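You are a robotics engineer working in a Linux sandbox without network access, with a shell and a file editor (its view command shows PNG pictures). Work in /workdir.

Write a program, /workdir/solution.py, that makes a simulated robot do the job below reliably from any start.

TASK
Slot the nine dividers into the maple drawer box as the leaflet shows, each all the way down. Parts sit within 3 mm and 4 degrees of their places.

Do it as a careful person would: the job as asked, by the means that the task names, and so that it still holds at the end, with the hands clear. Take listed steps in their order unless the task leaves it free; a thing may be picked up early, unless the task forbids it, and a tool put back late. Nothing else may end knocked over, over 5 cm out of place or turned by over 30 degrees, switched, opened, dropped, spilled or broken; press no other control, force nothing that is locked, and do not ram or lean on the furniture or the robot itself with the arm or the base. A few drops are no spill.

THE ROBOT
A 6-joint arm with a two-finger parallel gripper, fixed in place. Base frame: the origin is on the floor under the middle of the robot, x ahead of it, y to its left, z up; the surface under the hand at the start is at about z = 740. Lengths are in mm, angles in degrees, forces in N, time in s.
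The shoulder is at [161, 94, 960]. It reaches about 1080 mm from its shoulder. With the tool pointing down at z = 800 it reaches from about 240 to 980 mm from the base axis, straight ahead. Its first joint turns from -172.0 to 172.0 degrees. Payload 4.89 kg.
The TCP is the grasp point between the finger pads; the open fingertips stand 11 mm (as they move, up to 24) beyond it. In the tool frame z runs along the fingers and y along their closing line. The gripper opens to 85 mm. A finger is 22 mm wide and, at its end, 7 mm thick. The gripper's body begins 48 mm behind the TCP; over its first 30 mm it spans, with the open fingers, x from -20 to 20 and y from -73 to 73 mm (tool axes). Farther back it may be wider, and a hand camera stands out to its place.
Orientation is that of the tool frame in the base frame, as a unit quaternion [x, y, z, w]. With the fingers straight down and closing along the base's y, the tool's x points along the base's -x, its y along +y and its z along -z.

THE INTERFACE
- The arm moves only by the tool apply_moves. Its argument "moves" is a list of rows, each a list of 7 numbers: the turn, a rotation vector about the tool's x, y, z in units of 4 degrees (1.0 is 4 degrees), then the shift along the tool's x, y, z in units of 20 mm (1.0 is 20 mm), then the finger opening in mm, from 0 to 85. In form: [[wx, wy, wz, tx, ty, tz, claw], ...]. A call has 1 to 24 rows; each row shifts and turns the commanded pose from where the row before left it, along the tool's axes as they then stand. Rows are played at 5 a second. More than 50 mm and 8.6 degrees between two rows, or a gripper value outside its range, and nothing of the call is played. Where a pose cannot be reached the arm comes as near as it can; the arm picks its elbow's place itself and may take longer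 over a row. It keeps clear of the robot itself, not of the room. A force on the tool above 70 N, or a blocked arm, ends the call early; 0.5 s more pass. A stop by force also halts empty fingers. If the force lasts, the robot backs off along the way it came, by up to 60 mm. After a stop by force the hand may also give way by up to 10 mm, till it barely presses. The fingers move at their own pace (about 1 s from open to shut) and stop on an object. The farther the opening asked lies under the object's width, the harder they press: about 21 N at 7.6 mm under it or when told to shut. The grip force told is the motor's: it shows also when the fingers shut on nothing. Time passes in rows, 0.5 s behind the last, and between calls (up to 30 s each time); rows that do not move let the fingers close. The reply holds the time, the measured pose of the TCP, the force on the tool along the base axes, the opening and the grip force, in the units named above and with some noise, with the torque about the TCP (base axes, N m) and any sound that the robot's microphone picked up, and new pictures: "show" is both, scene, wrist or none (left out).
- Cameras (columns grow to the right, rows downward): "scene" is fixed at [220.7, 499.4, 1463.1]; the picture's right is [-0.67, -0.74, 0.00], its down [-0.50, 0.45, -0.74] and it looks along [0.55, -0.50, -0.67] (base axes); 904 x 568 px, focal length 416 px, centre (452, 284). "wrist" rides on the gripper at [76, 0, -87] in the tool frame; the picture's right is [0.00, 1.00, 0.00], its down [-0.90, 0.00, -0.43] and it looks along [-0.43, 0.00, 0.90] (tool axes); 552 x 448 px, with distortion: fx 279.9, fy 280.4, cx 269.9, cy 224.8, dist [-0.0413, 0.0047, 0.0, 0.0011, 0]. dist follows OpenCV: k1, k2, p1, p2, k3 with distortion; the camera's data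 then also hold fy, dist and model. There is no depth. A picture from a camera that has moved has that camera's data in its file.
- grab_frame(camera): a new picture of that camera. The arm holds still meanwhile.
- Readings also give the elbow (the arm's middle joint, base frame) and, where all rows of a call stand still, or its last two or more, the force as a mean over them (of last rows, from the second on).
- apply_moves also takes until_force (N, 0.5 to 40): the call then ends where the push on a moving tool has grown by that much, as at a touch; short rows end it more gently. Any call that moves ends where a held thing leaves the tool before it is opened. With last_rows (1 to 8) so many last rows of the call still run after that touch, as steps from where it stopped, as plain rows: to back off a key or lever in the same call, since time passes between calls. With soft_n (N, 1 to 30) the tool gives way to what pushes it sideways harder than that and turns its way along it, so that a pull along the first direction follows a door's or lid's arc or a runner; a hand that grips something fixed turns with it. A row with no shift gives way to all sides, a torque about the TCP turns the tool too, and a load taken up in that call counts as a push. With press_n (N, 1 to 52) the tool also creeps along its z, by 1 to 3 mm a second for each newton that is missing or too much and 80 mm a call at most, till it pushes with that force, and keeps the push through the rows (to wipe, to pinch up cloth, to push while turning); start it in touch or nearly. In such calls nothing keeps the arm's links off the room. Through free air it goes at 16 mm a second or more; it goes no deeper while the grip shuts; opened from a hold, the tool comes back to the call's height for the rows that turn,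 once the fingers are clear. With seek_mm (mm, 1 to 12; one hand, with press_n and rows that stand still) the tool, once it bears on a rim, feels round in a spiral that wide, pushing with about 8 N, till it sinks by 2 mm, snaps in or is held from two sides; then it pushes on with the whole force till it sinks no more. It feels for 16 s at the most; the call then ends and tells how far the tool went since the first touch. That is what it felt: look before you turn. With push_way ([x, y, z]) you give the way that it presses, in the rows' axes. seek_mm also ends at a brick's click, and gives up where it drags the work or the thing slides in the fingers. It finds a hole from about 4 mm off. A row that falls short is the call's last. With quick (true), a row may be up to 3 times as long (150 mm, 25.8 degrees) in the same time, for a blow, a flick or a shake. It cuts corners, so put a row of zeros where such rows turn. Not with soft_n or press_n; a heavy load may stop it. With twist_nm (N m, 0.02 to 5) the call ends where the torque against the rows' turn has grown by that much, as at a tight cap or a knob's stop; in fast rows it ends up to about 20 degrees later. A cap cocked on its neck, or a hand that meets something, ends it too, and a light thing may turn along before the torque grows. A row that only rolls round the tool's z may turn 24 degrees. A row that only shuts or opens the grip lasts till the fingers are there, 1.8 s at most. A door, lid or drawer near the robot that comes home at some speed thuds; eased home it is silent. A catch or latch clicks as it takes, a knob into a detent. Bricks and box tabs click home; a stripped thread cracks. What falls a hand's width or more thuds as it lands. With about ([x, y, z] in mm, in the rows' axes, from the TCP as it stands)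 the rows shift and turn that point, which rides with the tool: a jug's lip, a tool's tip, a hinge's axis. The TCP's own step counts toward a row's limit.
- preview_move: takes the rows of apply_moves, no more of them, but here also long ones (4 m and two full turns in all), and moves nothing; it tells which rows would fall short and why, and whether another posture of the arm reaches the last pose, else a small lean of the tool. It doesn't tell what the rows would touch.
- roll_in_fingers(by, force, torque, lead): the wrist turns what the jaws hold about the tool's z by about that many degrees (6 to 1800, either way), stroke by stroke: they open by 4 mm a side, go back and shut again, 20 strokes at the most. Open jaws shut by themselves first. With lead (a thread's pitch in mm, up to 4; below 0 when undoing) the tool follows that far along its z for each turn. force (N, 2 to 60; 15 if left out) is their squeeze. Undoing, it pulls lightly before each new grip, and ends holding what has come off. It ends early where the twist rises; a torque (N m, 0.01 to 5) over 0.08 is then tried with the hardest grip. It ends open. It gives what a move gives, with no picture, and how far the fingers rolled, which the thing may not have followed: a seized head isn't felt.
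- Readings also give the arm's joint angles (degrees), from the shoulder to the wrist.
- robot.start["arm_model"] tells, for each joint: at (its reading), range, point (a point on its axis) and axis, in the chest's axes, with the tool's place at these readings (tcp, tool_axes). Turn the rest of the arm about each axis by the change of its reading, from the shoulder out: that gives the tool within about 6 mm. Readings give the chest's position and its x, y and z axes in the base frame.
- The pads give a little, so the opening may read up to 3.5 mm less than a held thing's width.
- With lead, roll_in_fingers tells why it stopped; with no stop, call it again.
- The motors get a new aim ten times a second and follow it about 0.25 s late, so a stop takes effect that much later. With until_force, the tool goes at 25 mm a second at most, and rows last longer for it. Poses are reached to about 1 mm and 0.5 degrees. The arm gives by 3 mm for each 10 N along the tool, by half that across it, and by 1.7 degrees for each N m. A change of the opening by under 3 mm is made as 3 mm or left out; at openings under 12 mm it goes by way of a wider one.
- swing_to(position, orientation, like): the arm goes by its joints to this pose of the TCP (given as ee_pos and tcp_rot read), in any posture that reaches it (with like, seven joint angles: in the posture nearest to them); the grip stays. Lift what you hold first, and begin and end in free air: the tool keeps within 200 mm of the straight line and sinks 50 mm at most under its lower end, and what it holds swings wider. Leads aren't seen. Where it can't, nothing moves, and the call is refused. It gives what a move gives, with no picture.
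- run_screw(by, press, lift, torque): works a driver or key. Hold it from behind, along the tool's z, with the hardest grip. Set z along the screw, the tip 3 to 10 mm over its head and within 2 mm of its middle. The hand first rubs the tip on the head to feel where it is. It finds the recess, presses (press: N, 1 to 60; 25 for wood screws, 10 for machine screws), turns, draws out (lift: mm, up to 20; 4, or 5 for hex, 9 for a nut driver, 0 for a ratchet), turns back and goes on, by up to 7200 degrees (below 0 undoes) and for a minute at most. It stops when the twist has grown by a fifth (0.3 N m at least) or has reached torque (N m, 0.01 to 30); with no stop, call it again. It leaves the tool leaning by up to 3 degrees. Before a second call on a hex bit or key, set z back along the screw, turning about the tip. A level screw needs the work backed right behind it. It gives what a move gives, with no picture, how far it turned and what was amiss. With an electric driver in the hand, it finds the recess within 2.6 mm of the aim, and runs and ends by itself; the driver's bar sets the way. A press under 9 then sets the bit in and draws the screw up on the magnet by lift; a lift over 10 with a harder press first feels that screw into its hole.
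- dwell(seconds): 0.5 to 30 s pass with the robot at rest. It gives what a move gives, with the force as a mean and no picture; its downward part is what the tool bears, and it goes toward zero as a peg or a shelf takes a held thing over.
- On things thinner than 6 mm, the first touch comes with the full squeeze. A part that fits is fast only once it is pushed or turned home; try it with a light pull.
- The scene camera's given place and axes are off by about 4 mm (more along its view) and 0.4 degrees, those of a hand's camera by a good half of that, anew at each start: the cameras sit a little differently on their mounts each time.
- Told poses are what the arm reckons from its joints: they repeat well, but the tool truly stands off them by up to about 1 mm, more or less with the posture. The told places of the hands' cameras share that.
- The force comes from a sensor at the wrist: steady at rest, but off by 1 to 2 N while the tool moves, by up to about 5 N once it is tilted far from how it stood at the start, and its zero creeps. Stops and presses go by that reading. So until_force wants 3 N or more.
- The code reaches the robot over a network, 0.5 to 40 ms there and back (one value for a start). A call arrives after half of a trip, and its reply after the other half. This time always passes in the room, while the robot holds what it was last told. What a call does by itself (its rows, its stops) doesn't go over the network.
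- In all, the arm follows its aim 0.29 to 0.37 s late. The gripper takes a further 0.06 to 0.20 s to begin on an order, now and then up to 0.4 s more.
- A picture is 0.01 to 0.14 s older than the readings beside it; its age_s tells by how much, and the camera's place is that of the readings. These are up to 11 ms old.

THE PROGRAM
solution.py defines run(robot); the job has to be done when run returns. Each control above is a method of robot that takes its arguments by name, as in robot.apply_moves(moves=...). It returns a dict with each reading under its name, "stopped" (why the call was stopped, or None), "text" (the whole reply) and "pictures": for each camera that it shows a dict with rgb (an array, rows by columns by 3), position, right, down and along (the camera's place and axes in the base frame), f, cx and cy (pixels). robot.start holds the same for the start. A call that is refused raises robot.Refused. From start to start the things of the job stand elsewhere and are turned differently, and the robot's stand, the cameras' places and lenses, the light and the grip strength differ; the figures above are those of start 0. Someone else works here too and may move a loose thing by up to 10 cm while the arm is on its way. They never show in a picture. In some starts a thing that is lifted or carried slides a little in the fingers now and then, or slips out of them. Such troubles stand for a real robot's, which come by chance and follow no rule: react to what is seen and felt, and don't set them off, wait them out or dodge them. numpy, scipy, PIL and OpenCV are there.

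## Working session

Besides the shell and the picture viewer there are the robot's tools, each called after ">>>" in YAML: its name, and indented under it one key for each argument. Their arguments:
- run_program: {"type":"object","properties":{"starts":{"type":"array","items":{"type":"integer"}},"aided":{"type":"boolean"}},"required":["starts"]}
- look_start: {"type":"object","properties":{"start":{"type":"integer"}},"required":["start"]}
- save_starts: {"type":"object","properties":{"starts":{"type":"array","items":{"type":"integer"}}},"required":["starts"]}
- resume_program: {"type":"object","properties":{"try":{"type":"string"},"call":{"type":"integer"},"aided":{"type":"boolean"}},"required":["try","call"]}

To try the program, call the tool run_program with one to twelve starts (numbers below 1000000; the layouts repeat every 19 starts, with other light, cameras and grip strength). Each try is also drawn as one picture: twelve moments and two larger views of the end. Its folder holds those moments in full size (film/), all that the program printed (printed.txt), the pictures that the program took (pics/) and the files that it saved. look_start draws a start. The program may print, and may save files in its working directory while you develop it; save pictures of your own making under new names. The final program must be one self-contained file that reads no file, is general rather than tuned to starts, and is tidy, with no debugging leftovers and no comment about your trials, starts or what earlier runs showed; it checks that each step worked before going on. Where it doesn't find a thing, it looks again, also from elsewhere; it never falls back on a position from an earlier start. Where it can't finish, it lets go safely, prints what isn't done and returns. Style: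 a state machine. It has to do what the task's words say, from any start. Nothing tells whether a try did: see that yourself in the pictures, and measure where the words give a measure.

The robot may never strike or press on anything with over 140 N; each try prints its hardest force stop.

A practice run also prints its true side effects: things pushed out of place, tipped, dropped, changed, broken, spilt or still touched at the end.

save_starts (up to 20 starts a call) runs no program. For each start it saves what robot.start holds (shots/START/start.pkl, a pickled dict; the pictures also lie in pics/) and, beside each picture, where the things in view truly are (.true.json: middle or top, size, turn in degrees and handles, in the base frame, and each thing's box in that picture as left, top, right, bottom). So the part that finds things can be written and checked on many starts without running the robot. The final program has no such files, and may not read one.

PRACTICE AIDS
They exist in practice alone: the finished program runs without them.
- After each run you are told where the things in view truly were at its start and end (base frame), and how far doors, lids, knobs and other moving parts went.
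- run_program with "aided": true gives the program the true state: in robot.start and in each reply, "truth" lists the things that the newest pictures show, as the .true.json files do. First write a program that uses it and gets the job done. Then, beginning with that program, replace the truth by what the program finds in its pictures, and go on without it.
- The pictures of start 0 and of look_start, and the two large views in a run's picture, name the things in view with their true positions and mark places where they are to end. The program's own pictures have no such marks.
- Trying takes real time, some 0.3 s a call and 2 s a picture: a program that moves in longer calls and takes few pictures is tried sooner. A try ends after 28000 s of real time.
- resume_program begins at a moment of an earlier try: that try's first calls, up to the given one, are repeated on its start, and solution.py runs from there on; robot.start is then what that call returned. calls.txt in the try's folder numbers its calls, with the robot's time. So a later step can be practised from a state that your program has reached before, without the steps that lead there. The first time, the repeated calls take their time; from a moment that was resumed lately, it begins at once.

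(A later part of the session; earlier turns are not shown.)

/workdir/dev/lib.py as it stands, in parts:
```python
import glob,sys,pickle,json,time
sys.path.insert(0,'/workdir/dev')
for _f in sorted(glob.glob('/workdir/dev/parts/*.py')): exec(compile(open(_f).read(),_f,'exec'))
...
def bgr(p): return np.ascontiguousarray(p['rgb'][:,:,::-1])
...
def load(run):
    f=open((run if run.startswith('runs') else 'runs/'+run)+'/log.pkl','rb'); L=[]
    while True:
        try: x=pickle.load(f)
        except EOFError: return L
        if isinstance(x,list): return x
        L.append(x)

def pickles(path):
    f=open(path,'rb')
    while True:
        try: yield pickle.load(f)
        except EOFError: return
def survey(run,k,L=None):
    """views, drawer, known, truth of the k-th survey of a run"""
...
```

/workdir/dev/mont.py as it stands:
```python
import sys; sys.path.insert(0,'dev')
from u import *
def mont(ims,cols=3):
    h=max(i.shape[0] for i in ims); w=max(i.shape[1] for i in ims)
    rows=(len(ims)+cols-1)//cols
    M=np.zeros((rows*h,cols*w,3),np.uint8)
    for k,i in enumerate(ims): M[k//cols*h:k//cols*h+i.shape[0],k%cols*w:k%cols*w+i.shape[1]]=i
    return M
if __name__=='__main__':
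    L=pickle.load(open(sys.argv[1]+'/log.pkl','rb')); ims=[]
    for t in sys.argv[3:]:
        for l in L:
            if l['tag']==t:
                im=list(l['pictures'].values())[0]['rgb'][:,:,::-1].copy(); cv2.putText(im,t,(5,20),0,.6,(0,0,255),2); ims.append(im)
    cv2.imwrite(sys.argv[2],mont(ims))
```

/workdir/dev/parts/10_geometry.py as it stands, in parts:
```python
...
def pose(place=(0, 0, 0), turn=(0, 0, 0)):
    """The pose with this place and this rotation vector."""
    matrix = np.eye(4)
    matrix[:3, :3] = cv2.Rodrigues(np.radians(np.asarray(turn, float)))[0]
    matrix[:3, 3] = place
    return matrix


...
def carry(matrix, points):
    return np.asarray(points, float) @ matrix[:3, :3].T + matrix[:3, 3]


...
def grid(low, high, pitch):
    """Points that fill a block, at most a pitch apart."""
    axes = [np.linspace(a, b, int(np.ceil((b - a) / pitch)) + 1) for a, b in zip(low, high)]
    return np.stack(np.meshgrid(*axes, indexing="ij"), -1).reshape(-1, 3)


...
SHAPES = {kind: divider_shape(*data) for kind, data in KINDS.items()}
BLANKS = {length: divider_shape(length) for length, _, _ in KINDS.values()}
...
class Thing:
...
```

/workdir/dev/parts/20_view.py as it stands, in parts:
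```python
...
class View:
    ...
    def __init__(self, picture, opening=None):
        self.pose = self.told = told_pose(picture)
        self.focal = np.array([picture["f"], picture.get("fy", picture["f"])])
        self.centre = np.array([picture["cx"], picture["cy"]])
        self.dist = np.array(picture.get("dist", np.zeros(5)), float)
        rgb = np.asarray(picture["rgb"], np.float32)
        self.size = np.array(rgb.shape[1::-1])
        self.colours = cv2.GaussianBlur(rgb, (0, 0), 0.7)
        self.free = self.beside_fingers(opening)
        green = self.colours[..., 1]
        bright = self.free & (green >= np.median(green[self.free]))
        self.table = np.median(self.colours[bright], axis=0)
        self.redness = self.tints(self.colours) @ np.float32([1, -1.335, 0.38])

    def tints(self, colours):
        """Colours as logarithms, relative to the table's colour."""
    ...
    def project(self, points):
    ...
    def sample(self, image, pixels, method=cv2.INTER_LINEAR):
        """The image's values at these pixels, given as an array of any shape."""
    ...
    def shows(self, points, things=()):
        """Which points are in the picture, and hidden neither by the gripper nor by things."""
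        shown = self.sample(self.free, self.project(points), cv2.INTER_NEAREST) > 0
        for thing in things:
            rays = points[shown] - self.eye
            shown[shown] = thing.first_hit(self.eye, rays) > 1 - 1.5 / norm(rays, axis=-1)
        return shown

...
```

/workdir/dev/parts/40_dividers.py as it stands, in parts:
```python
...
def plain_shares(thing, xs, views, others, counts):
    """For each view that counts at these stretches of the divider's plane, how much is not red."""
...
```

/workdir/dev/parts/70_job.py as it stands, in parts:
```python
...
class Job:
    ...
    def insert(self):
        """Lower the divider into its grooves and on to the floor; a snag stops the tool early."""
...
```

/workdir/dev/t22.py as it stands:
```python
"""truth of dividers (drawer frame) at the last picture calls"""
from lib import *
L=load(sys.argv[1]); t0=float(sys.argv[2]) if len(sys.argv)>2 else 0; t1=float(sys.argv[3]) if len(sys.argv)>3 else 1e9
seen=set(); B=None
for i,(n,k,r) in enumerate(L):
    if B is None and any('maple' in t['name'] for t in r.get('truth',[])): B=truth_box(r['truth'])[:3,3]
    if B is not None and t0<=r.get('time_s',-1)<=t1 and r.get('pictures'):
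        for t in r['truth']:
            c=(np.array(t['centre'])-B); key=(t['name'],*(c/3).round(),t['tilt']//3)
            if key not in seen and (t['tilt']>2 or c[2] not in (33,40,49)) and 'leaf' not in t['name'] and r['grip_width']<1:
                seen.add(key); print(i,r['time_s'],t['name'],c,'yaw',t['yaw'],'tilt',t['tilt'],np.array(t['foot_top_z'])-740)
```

View /workdir/runs/018_start410/film.png

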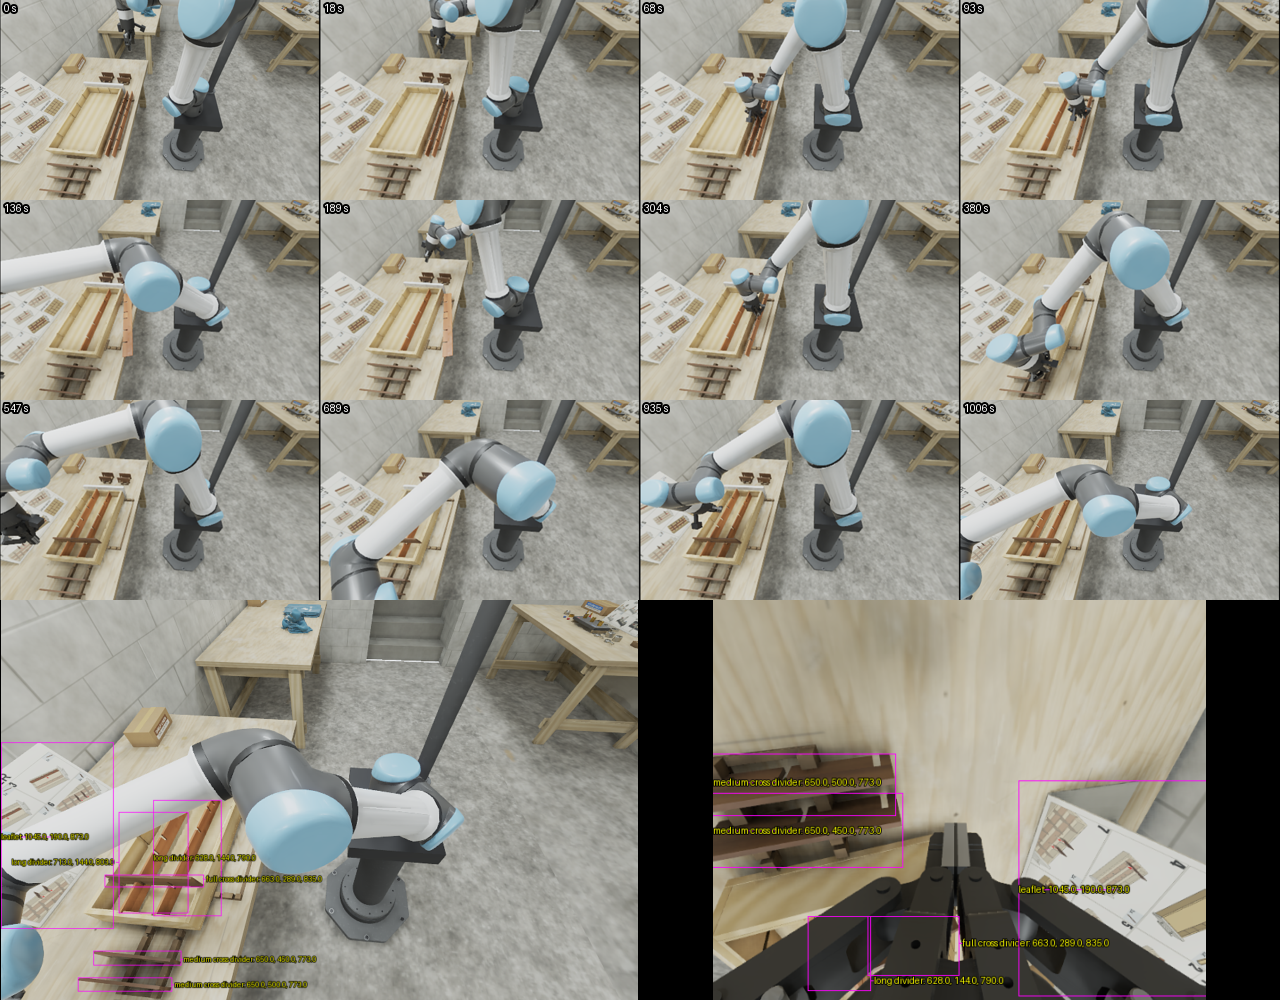

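```bash
cd /workdir && echo 402; sed -n '/borne False/,$p' runs/018_start402/trace.txt | head -42 | cut -c1-200 | sed 's/  */ /g'; echo 411;  sed -n '/plan DISCARD/,$p' runs/018_start411/trace.txt | grep -v "^seated\|^guess" | head -42 | cut -c1-200| sed 's/  */ /g'
```

```text
402
borne False [622.2 158. 907.6] 0.0 None []
== TAKE_BACK 1 109.3
== LOOK_ROUND 1 110.5
drawer [685.95 159.59 739.43 0. -0. -0.03] [ 0.78 1.39 -4.14 0.08 -0.11 0.21] 14
== SURVEY 1 153.7
seated first long [0.05 0.91 0.23 0.05 0.69 1.21] 0.7
guess False 0.68 250.0 [-164.22 -38.43 74.5 -4.78 125.66 -124.19] False
guess False 0.66 181.0 [-198.5 -41.09 74.39 -4.89 125.52 -124.4 ] False
guess False 0.25 250.0 [-183.32 -33.42 82.9 1.61 178.19 2.28] False
guess False 0.28 181.0 [-147.99 -35.48 85.56 -6.83 179.23 -7.92] False
guess False 0.67 250.0 [-164.17 -38.41 74.47 5.04 -124.38 -125.66] False
guess False 0.65 181.0 [-198.45 -41.1 74.4 4.96 -124.39 -125.59] False
guess False 0.77 250.0 [ -34.99 290.95 33.1 -0.03 -179.98 -1.19] True
guess False 0.61 181.0 [ 66.31 -20.22 74.67 -89.46 -3.43 3.35] False
guess False 0.62 181.0 [ 66.36 -20.18 74.65 -4.71 125.61 -124.41] False
guess False 0.61 181.0 [ 66.3 -20.22 74.67 -89.46 -3.43 3.35] False
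guess False 0.56 97.0 [ -2.1 -25.51 74.6 -89.32 -3.27 4.08] False
guess False 0.76 97.0 [ 45.07 -356.02 33.11 0.11 179.98 -0.19] True
guess False 0.8 97.0 [ 45.48 -411.29 33.21 179.02 -0.27 -0.42] True
guess False 0.45 97.0 [-105.78 -353.15 44.5 -3.8 -2.37 -1.1 ] False
guess False 0.75 97.0 [-104.97 -356.39 32.75 -0.24 179.94 -1.21] True
guess False 0.77 97.0 [-104.91 -411.52 32.94 178.56 -0.17 0.41] True
guess False 0.69 181.0 [ -35.18 391.47 33.38 0.21 3.11 -179.97] True
guess False 0.79 181.0 [ -34.95 341. 33.32 0.12 1.37 -179.98] True
guess True 0.68 446.0 [ -87.35 -32.32 74.4 -4.88 125.18 -124.75] False
guess True 0.69 446.0 [-130.18 -35.68 74.34 -4.9 125.14 -124.78] False
guess True 0.63 446.0 [ -32.18 -27.95 74.61 4.98 -124.42 -125.58] False
guess True 0.54 446.0 [ 117.14 -16.28 74.94 4.99 -124.52 -125.62] False
guess True 0.7 446.0 [-66.32 -30.7 74.49 -89.67 -3.56 3.49] True
 full [-35.05 290.85 33.1 0.04 -0.87 179.98] 3.6289682 | err [ 1.1 0.5 -0.4] rise 0/0 yaw 0.0 tilt 0
 short [ 45.15 -355.89 33.04 0.23 0.09 -0.05] 1.7375183 | err [ 0.9 -1.3 -0.6] rise 0/0 yaw 0.0 tilt 0
 short [ 45.13 -411.17 33.11 -0.69 0.1 -0.03] 1.3985806 | err [ 0.8 -1.6 -0.5] rise 0/0 yaw 0.0 tilt 0
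 short [-104.92 -356.27 32.74 -0.56 -0.07 0.2 ] 1.5920486 | err [ 0.8 -1.6 -0.9] rise 0/0 yaw 0.0 tilt 0
 short [-104.97 -411.38 32.91 -1.11 -0.21 -0.06] 1.632959 | err [ 0.7 -1.7 -0.7] rise 0/0 yaw 0.0 tilt 0
 medium [-35.05 391.19 33.49 1.48 -0.18 -0. ] 3.329264 | err [ 1.1 0.8 -0.1] rise 1/0 yaw 0.0 tilt 0
 medium [-34.88 340.87 33.28 0.6 -0.13 -0.01] 2.9096756 | err [ 1.3 0.5 -0.3] rise 0/0 yaw 0.0 tilt 0
 second long [-66.28 -30.69 74.57 90.07 3.5 3.54] 3.8249645 | err [ 0.7 -0.1 -1. ] rise 0/-50 yaw -176.0 tilt 90
lumps []
== LOOK_CLOSER 1 153.7
== SURVEY 1 182.5
seated first long [0.06 0.71 1.32 0.06 0.56 1.29] 0.71
guess False 0.76 250.0 [ -34.98 290.9 33.12 -0.03 -179.97 -1.02] True
411
plan DISCARD short from [ 98.4 -354.22 48.86 1.46 90.08 -1.47] hold [-38.5 0. -20. 0. 90. 0. ] to [-217.04 -0.28 39.96 30.24 86.26 30.27] 118.0 0.0
== LOCATE 8 483.3
locate [ 0.02 0.24 0.29 -0.41 -0.03 -0.05] 0.6 0.56 0.01
== GRASP 8 487.8
at pick [-0.21 -0.33 0.73 -0.18 -0.29 0.12] [ 0.13 -0.25 0.52] None
grasp 6.0 [ 0.01 -0.25 0.65]
== PULL_FREE 8 494.1
== CARRY 8 501.0
borne True [ 813. -194.3 943.8] 6.0 None []
borne True [497.4 134.8 927.5] 6.0 None []
== SET_DOWN 8 506.4
down 3.55 [-0.6 0.7 4. ] stopped in row 3: the force on the tool 
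== RELEASE 8 512.0
== LOOK_ROUND 8 516.6
drawer [734.76 159.09 739.73 0. 0. -0.12] [ 1.47 -1.83 3.76 -0.12 0.29 -0.09] 14
== SURVEY 8 560.9
 short [-244.03 -19.37 4.54 49.9 77.86 87.81] 1.9066955 | err [-0.3 0.2 -0.7] rise 5/-37 yaw 111.0 tilt 82
lumps []
== LOOK_CLOSER 8 560.9
== SURVEY 8 577.7
 short [-243.98 -19.46 4.48 49.99 78.15 87.62] 1.7751862 | err [-0.3 0.2 -0.8] rise 5/-37 yaw 111.0 tilt 82
lumps []
== PLAN 8 577.7
plan LAY short from [-243.98 -19.46 4.48 49.99 78.15 87.62] hold [-10. 16.61 0. 90. 0. 0. ] to [ -50. -238. 101. 0. -127.28 -127.28] 94.0 0.0
== LOCATE 8 577.7
locate [ 0.02 0.31 0.06 -0.01 0.06 -0.09] 0.93 0.65 -0.0
== GRASP 8 585.1
at pick [-0.36 -0.19 0.17 -0.02 0.07 -0.18] [0.1 0.32 0.44] None
grasp 56.1 [-0.01 0.33 0.49]
== PULL_FREE 8 591.5
== CARRY 8 598.3
borne True [492.1 130.7 879.6] 56.1 None []
borne True [694.6 -79.7 872.7] 56.1 None []
== SET_DOWN 8 603.3
down -3.77 [ -1.2 -11.8 2.3] stopped in row 1: the held thing left th
== RELEASE 8 605.1
== LOOK_ROUND 8 610.4
drawer [734.87 160.13 739.43 -0. 0. -0.16] [ 1.39 -1.99 4.02 -0.11 0.32 -0.07] 14
== SURVEY 8 654.6
lumps [(590, array([ -30., -257., 79.]))]
== LOOK_CLOSER 8 654.6
== SURVEY 8 674.0
```

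```bash
cd /workdir && grep -v "^guess\|^seated" runs/018_start402/trace.txt | sed -n '/== SURVEY 1 182/,$p' | grep -v "^ *\(short\|medium\)" | head -20 | cut -c1-200 | sed 's/  */ /g'; grep "^guess" runs/018_start402/trace.txt | awk '$4==250 && $NF=="True"' | sed 's/  */ /g' | head -5; echo; cat dev/show.py | head -12; grep -n "" runs/018_start411/calls.txt | awk -F'[ :]+' '$0 ~ /60[0-9]\.[0-9]/' | cut -c1-120 | head
```

```text
== SURVEY 1 182.5
 full [-35.05 290.85 33.1 0.04 -0.84 179.98] 3.634393 | err [ 1.1 0.5 -0.4] rise 0/0 yaw 0.0 tilt 0
lumps [(12043, array([-200., -42., 71.])), (720, array([ 43., -37., 77.]))]
== PLAN 1 182.5
== LOOK_ROUND 1 182.5
drawer [685.87 159.65 739.29 0. -0. -0.04] [ 1.09 1.63 -4.07 0.14 -0.13 0.21] 14
== SURVEY 1 250.7
 full [-35.16 290.75 33.07 -0.01 -0.35 179.96] 3.6100247 | err [ 0.9 0.4 -0.6] rise 0/0 yaw 0.0 tilt 0
 second long [-66.25 -30.62 74.7 90. 3.5 3.57] 3.8199224 | err [ 0.6 0.1 -1. ] rise 0/-50 yaw -176.0 tilt 90
lumps []
== LOOK_CLOSER 1 250.7
== SURVEY 1 273.0
 full [-164.4 -38.25 74.88 5.15 -125.79 -124.26] 1.9241984 | err [-128.6 -328.5 41.2] rise 1/0 yaw 0.0 tilt 0
lumps [(5961, array([-38., 291., 38.])), (693, array([ 44., -37., 77.]))]
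== PLAN 1 273.0
plan STAND full from [-164.4 -38.25 74.88 5.15 -125.79 -124.26] hold [ 0. 0. 27.96 180. 0. 0. ] to [-35.2 290.67 32.81 0. 0.01 179.98] 94.0 15.6
== LOCATE 1 273.0
locate [-1.17 0.71 -0.36 0.54 -0.3 0.13] 0.55 0.34 0.01
== GRASP 1 295.4
at pick [ 0.46 -0.2 0.81 -0.02 -0.14 -0.31] [-0.24 2.39 -0.95] None
guess False 0.74 250.0 [ -34.96 290.97 33.01 -0.09 -179.98 -0.71] True
guess False 0.77 250.0 [ -34.99 290.95 33.1 -0.03 -179.98 -1.19] True
guess False 0.76 250.0 [ -34.98 290.9 33.12 -0.03 -179.97 -1.02] True
guess False 0.76 250.0 [-35.09 290.94 33.07 0.06 179.98 0.95] True
guess False 0.66 250.0 [-164.28 -38.22 74.86 5.15 -125.72 -124.32] True

"""show.py run call.. : wrist pictures of these calls"""
from lib import *
L=load(sys.argv[1])
if len(sys.argv)==2:
    for i,(n,k,r) in enumerate(L):
        if r.get('pictures'): print(i,r.get('time_s'),np.round(r.get('ee_pos',0)),end='; ')
else:
    ims=[]
    for i in map(int,sys.argv[2:]):
        for p in L[i][2]['pictures'].values():
            im=bgr(p).copy(); cv2.putText(im,str(i),(5,20),0,.6,(0,0,255),2); ims.append(im)
    cv2.imwrite('v/t.png',mont(ims,3))
217:217 603.3 s apply_moves
218:218 605.1 s apply_moves
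219:219 607.4 s apply_moves
220:220 609.1 s apply_moves
```

```bash
cd /workdir && cat > /tmp/t.py <<'EOF'
import sys; sys.path.insert(0,'/workdir/dev')
from lib import *
views,dr,known,truth=survey('018_start402',4)
d=Thing(BLANKS[250.],dr.pose@pose((-164.4,-38.25,74.88),(5.15,-125.79,-124.26)))
for way in (-1,1):
    for xs in ((129,132),(138,141),(160,165)): print(way,xs,np.round(plain_shares(d,way*np.array(xs),views,[dr,*known],has_a_say),1))
c=carry(dr.pose,(-30,-28,75)); ims=[]
for v in views:
    if v.shows(c[None])[0]:
        im=np.clip(v.colours[:,:,::-1],0,255).astype(np.uint8); u=v.project(c); h=int(130*280/norm(v.eye-c))
        im=cv2.resize(cv2.getRectSubPix(im,(2*h,2*h),tuple(map(float,u))),(200,200),interpolation=cv2.INTER_CUBIC); cv2.putText(im,'%.2f'%v.sample(v.redness,u[None])[0],(3,14),0,.5,(0,0,255),1); ims.append(im)
cv2.imwrite('v/t.png',mont(ims[-12:],6))
EOF
python3 /tmp/t.py
```

```text
-1 (129, 132) [0.  0.  0.  0.  0.2 0.  0.1 0.  0.  0.  0.4 0.2 0.  1. ]
-1 (138, 141) [0.  0.  0.  0.  0.6 0.1 0.1 0.  0.  0.  0.  0.2 0.3 0.  1. ]
-1 (160, 165) [0.2 0.4 0.  0.1 0.4 0.1 0.1 0.1 0.2 0.1 0.2 0.6 0.2 0.2 0.9]
1 (129, 132) [1.  1.  0.8 0.8 1.  1. ]
1 (138, 141) [1. 1. 1.]
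1 (160, 165) [1. 1.]
```

View /workdir/v/t.png

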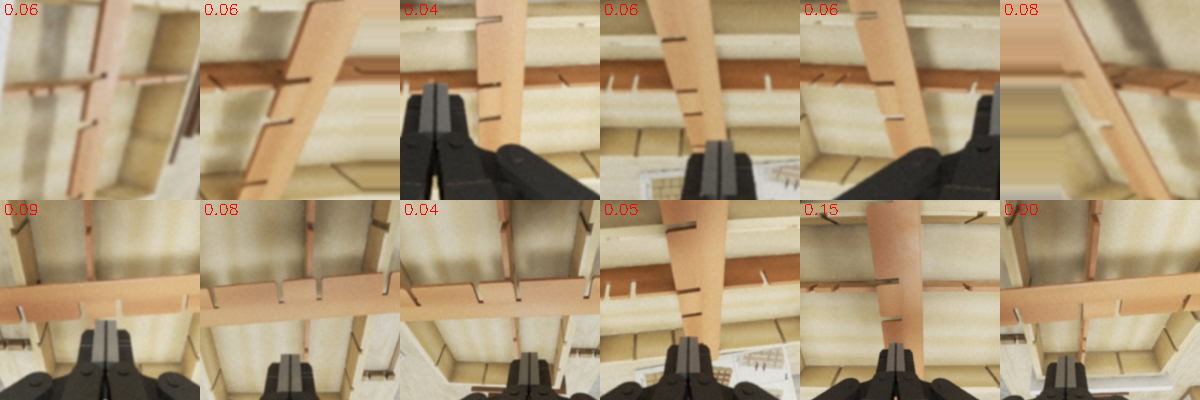

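```bash
cd /workdir && cat > /tmp/t.py <<'EOF'
import sys; sys.path.insert(0,'/workdir/dev')
from lib import *
W=np.array([1,-1.335,.38])
for run,k,p,r,Ln in (('018_start402',4,(-66.3,-30.6,74.7),(90,3.5,3.57),446.),('016_start208',2,(-28,0,76),(71,71,68),446.),('018_start411',4,(-244,-19.4,4.5),(50,78,87.7),97.)):
    views,dr,known,truth=survey(run,k)
    d=Thing(BLANKS[Ln],dr.pose@pose(p,r)); print(run)
    for v in views[::2]+views[-1:]:
        def col(P,things):
            P=P[v.shows(P,things)]
            return np.median(v.sample(v.colours,v.project(P)),0) if len(P)>5 else np.full(3,np.nan)
        a=col(carry(d.pose,grid((-Ln/2+9,0,-20),(Ln/2-9,0,20),5)),[]); f=col(carry(dr.pose,grid((-100,100,12),(100,200,12),10)),[dr,d,*known]); t=col(carry(dr.pose,grid((150,-300,0),(200,400,0),10)),[dr,d,*known])
        print(' ref',v.table.round(),'%.3f'%(np.log(v.table+8)@W),'div',a.round(),'%.3f'%(np.log(a+8)@W),'floor',f.round(),'%.3f'%(np.log(f+8)@W),'table',t.round(),'%.3f'%(np.log(t+8)@W))
EOF
python3 /tmp/t.py | sed 's/  */ /g; s/\. / /g; s/\.]/]/g'
```

```text
018_start402
 ref [198 190 167] 0.232 div [176 134 94] 0.353 floor [196 185 154] 0.227 table [199 193 173] 0.233
 ref [204 196 173] 0.235 div [nan nan nan] nan floor [nan nan nan] nan table [210 202 178] 0.234
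 ref [202 194 173] 0.235 div [209 172 124] 0.307 floor [215 205 176] 0.230 table [nan nan nan] nan
 ref [201 194 174] 0.235 div [199 162 120] 0.319 floor [203 193 161] 0.225 table [200 193 173] 0.232
 ref [201 194 173] 0.234 div [204 169 117] 0.284 floor [202 192 163] 0.228 table [nan nan nan] nan
 ref [202 195 174] 0.234 div [nan nan nan] nan floor [194 183 154] 0.234 table [203 197 178] 0.230
 ref [216 205 179] 0.243 div [200 156 108] 0.333 floor [192 177 141] 0.232 table [224 218 200] 0.239
 ref [201 189 169] 0.257 div [203 165 119] 0.314 floor [205 196 168] 0.225 table [nan nan nan] nan
 ref [207 196 165] 0.232 div [180 134 95] 0.375 floor [211 200 169] 0.230 table [212 204 184] 0.238
 ref [208 184 159] 0.303 div [202 158 109] 0.326 floor [nan nan nan] nan table [nan nan nan] nan
016_start208
 ref [186 169 138] 0.246 div [177 132 89] 0.360 floor [188 169 129] 0.235 table [184 170 142] 0.247
 ref [185 171 143] 0.245 div [189 146 102] 0.344 floor [nan nan nan] nan table [187 171 141] 0.248
 ref [188 174 148] 0.248 div [187 139 88] 0.346 floor [189 170 132] 0.239 table [nan nan nan] nan
 ref [181 166 140] 0.253 div [184 137 84] 0.334 floor [147 124 87] 0.250 table [180 166 139] 0.244
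 ref [179 165 138] 0.245 div [175 131 84] 0.336 floor [177 159 121] 0.234 table [173 157 126] 0.241
 ref [195 180 152] 0.249 div [193 149 102] 0.337 floor [188 170 132] 0.240 table [192 178 150] 0.244
 ref [190 174 144] 0.253 div [174 125 84] 0.392 floor [182 161 119] 0.239 table [195 181 153] 0.245
 ref [193 178 150] 0.252 div [191 145 98] 0.355 floor [195 176 136] 0.240 table [197 184 154] 0.242
 ref [180 160 123] 0.245 div [167 124 85] 0.367 floor [183 166 128] 0.237 table [178 165 138] 0.243
 ref [200 188 167] 0.254 div [193 148 98] 0.333 floor [193 175 135] 0.238 table [192 177 149] 0.249
 ref [193 180 156] 0.246 div [nan nan nan] nan floor [nan nan nan] nan table [181 166 137] 0.249
 ref [198 183 155] 0.255 div [197 148 99] 0.357 floor [201 181 141] 0.247 table [197 181 152] 0.252
 ref [171 151 115] 0.254 div [162 120 82] 0.365 floor [175 158 121] 0.234 table [168 155 131] 0.241
 ref [182 165 137] 0.261 div [181 137 93] 0.357 floor [nan nan nan] nan table [nan nan nan] nan
018_start411
 ref [209 195 162] 0.237 div [nan nan nan] nan floor [189 168 124] 0.241 table [211 198 166] 0.233
 ref [208 195 163] 0.235 div [nan nan nan] nan floor [nan nan nan] nan table [211 197 163] 0.236
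 ref [232 219 186] 0.238 div [176 137 106] 0.367 floor [nan nan nan] nan table [nan nan nan] nan
 ref [224 211 177] 0.236 div [180 158 134] 0.299 floor [172 149 106] 0.238 table [214 201 168] 0.235
 ref [217 205 172] 0.236 div [nan nan nan] nan floor [178 157 116] 0.241 table [nan nan nan] nan
 ref [231 218 182] 0.235 div [nan nan nan] nan floor [180 156 113] 0.253 table [230 218 184] 0.238
 ref [204 190 159] 0.242 div [132 101 76] 0.358 floor [129 109 81] 0.269 table [216 204 173] 0.237
 ref [201 190 163] 0.238 div [164 139 112] 0.309 floor [178 156 112] 0.232 table [207 194 165] 0.239
```

```bash
cd /workdir && cat > /tmp/t.py <<'EOF'
import sys; sys.path.insert(0,'/workdir/dev')
from lib import *
L=load('018_start411'); ims=[]
views,dr,known,truth=survey('018_start411',4,L)
for v in (views[6],views[-3],views[-2]): ims.append(bgr(L[v.n][2]['pictures']['wrist']))
views,dr,known,truth=survey('018_start411',6,L); c=carry(dr.pose,(-30,-257,70))
for v in views[-4:-1]: ims.append(bgr(L[v.n][2]['pictures']['wrist']))
cv2.imwrite('v/t.png',mont(ims,3))
EOF
python3 /tmp/t.py; python3 dev/t22.py 018_start411 600 | tail -3 | cut -c1-200;  python3 dev/t22.py 018_start401 600 | tail -4 | cut -c1-200
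```

```text
222 613.3 short cross divider [ -19. -260.   53.] yaw 169.0 tilt 48 [ -1. 108.]
246 701.3 short cross divider [-82.   6.  76.] yaw 134.0 tilt 53 [ 35. 118.]
246 701.3 short cross divider [   2. -283.    8.] yaw -1.0 tilt 101 [ 0. 17.]
```

View /workdir/v/t.png

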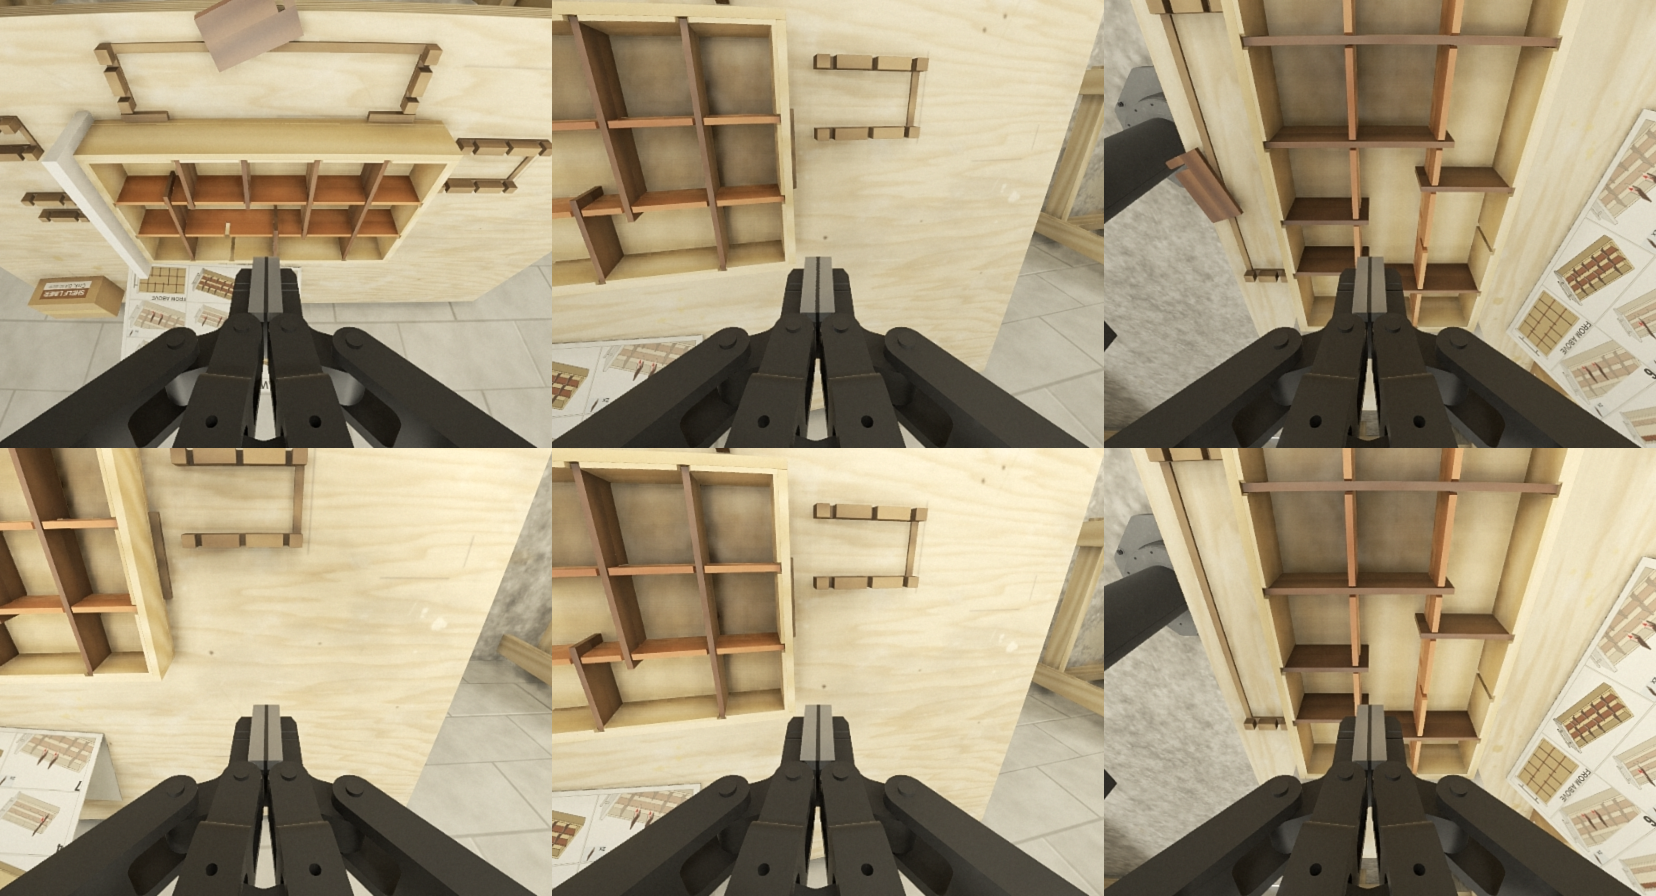

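```bash
cd /workdir && python3 - <<'EOF'
p='dev/parts/20_view.py'; s=open(p).read()
s=s.replace('''        self.redness = self.tints(self.colours) @ np.float32([1, -1.335, 0.38])
''','''        self.redness = self.tints(self.colours) @ np.float32([1, -1.335, 0.38])
        self.redness -= np.percentile(self.redness[bright], 40)
''')
open(p,'w').write(s)
EOF
cat > dev/t33.py <<'EOF'
from lib import *
def bare_table(views, drawer, dividers):
    """Points on the table round the drawer, and how far each is from anything but bare table."""
    corner = drawer.pose[:3, 3] - (400, 700, 0)
    points = grid(corner, corner + (600, 1400, 0), 5)
    bare, seen = np.zeros((2, len(points)))
    for view in views:
        shown = view.shows(points, [drawer, *dividers])
        tints = view.tints(view.sample(view.colours, view.project(points)))
        shade = tints.mean(1)
        seen += shown
        bare += shown & (np.abs(shade) < 0.25) & (np.abs(tints[:, 0] - tints[:, 2] + 0.5 * shade) < 0.07)
    return points, (bare / np.maximum(seen, 1)).reshape(121, 281), seen.reshape(121, 281)
ims=[]
for run in sys.argv[1:]:
    views,dr,known,truth=survey(run,0)
    from t11 import REL
    ds=[Thing(SHAPES[a],dr.pose@pose((x,y,33),Z*t),a) for a,x,y,t in REL]
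    P,share,seen=bare_table(views,dr,ds)
    ok=(share>0.5)&(seen>1); far=ndimage.distance_transform_edt(np.pad(ok,1))[1:-1,1:-1]*5
    im=np.dstack([share*255,share*255*(seen>1),np.where(far>70,0,share*255)]).astype(np.uint8)
    ims.append(cv2.resize(im[::-1,::-1],None,fx=1.5,fy=1.5))
cv2.imwrite('v/t.png',mont(ims,3))
EOF
python3 dev/t33.py 017_start30{1,2,3,4,5,6,7,8,9} 017_start31{0,1,2} 018_start40{1,2,3,4,5,7}
```

```text
(no output)
```

View /workdir/v/t.png

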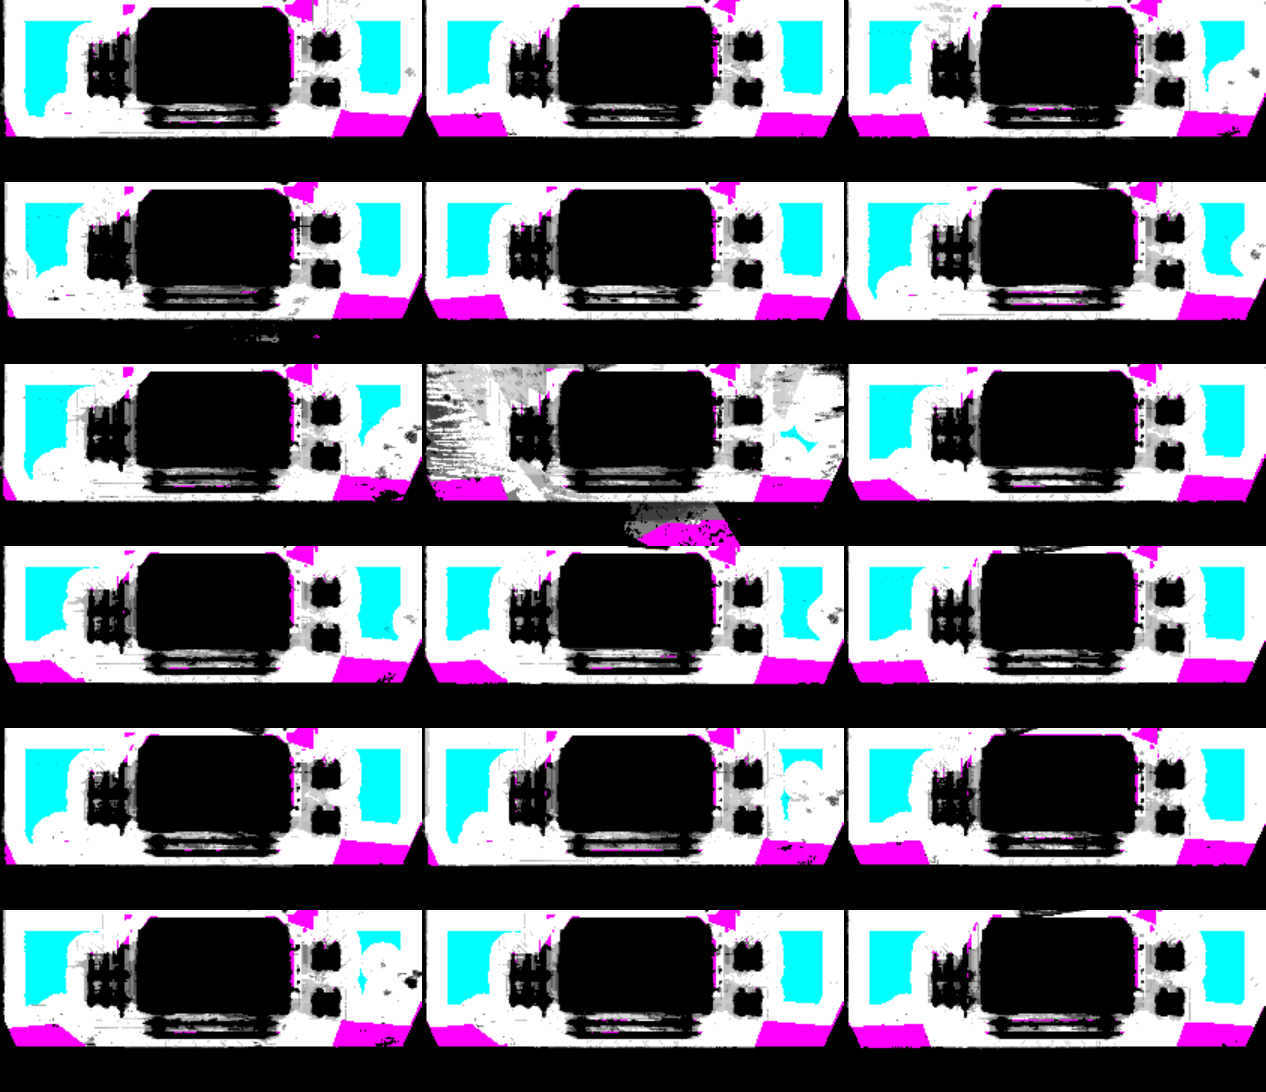

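```bash
cd /workdir && export OMP_NUM_THREADS=1 OPENBLAS_NUM_THREADS=1; for r in 412 403 407 401; do echo $r; grep -v "^guess\|^seated" runs/018_start$r/trace.txt | tail -7 | cut -c1-170 | sed 's/  */ /g'; done; n=$(python3 -c "
import sys; sys.path.insert(0,'dev')
from lib import *
print(len(list(pickles('runs/018_start412/surveys.pkl')))-1)"); python3 dev/t28.py 018_start412 $n | cut -c1-250
```

```text
412
lumps []
== LOOK_CLOSER 8 1087.5
== SURVEY 8 1106.1
 short [-87.83 -68.52 44.39 -40.64 -82.58 41.11] 1.5095189 | err [-0.4 -0.4 -0.4] rise 59/8 yaw 90.0 tilt 90
lumps []
== PLAN 8 1106.1
== GIVE_UP 8 1106.1
403
 short [ 45.03 -411.21 33.1 -0.12 -0.01 -0.21] 1.7128282 | err [ 0.1 -0.6 -0.2] rise 0/0 yaw 0.0 tilt 0
 short [-105.09 -411.03 33.32 -0.17 -0.08 -0.02] 1.7240493 | err [-0.1 -0.4 0. ] rise 0/0 yaw 0.0 tilt 0
 short [ 44.94 -356.27 33.1 0.03 -0. -0.01] 1.7041805 | err [-0. -0.6 -0.2] rise 0/0 yaw 0.0 tilt 0
 short [-105.06 -356.27 33.27 -0.29 0.04 0.12] 1.6352859 | err [-0. -0.6 -0. ] rise 0/0 yaw 0.0 tilt 0
lumps []
== PLAN 4 687.7
== GIVE_UP 4 687.7
407
 short [ 44.8 -355.18 33.23 -0.25 0.01 0.03] 1.7398067 | err [ 0.4 0.9 -0.7] rise 0/0 yaw 0.0 tilt 0
 short [-105.18 -355.41 33.33 -0.61 0.13 0.16] 1.724459 | err [ 0.4 0.6 -0.6] rise 0/0 yaw 0.0 tilt 0
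 short [ 44.73 -410.02 33.27 -0.11 0.12 -0.19] 1.3852068 | err [ 0.3 1. -0.7] rise 0/0 yaw 0.0 tilt 0
 short [-105.14 -410.01 33.52 -0.22 -0.04 0.03] 1.7238133 | err [ 0.4 1. -0.4] rise 0/0 yaw 0.0 tilt 0
lumps []
== PLAN 4 481.7
== GIVE_UP 4 481.7
401
lumps []
== LOOK_CLOSER 8 971.1
== SURVEY 8 989.5
 short [ 2.31 -282.99 7.36 98.43 -1.3 -1.06] 0.4597724 | err [ 0.5 -0.6 -0.8] rise 0/-39 yaw -1.0 tilt 101
lumps []
== PLAN 8 989.5
== GIVE_UP 8 989.5
18 views 8 known 5 s
FOUND short cross divider [-87.44 -68.1   44.83] 90.0 90 [12. 76.] [('short', array([-87.83, -68.52,  44.38, -40.66, -82.59,  41.1 ]), np.float32(1.5089567))]
[]
```

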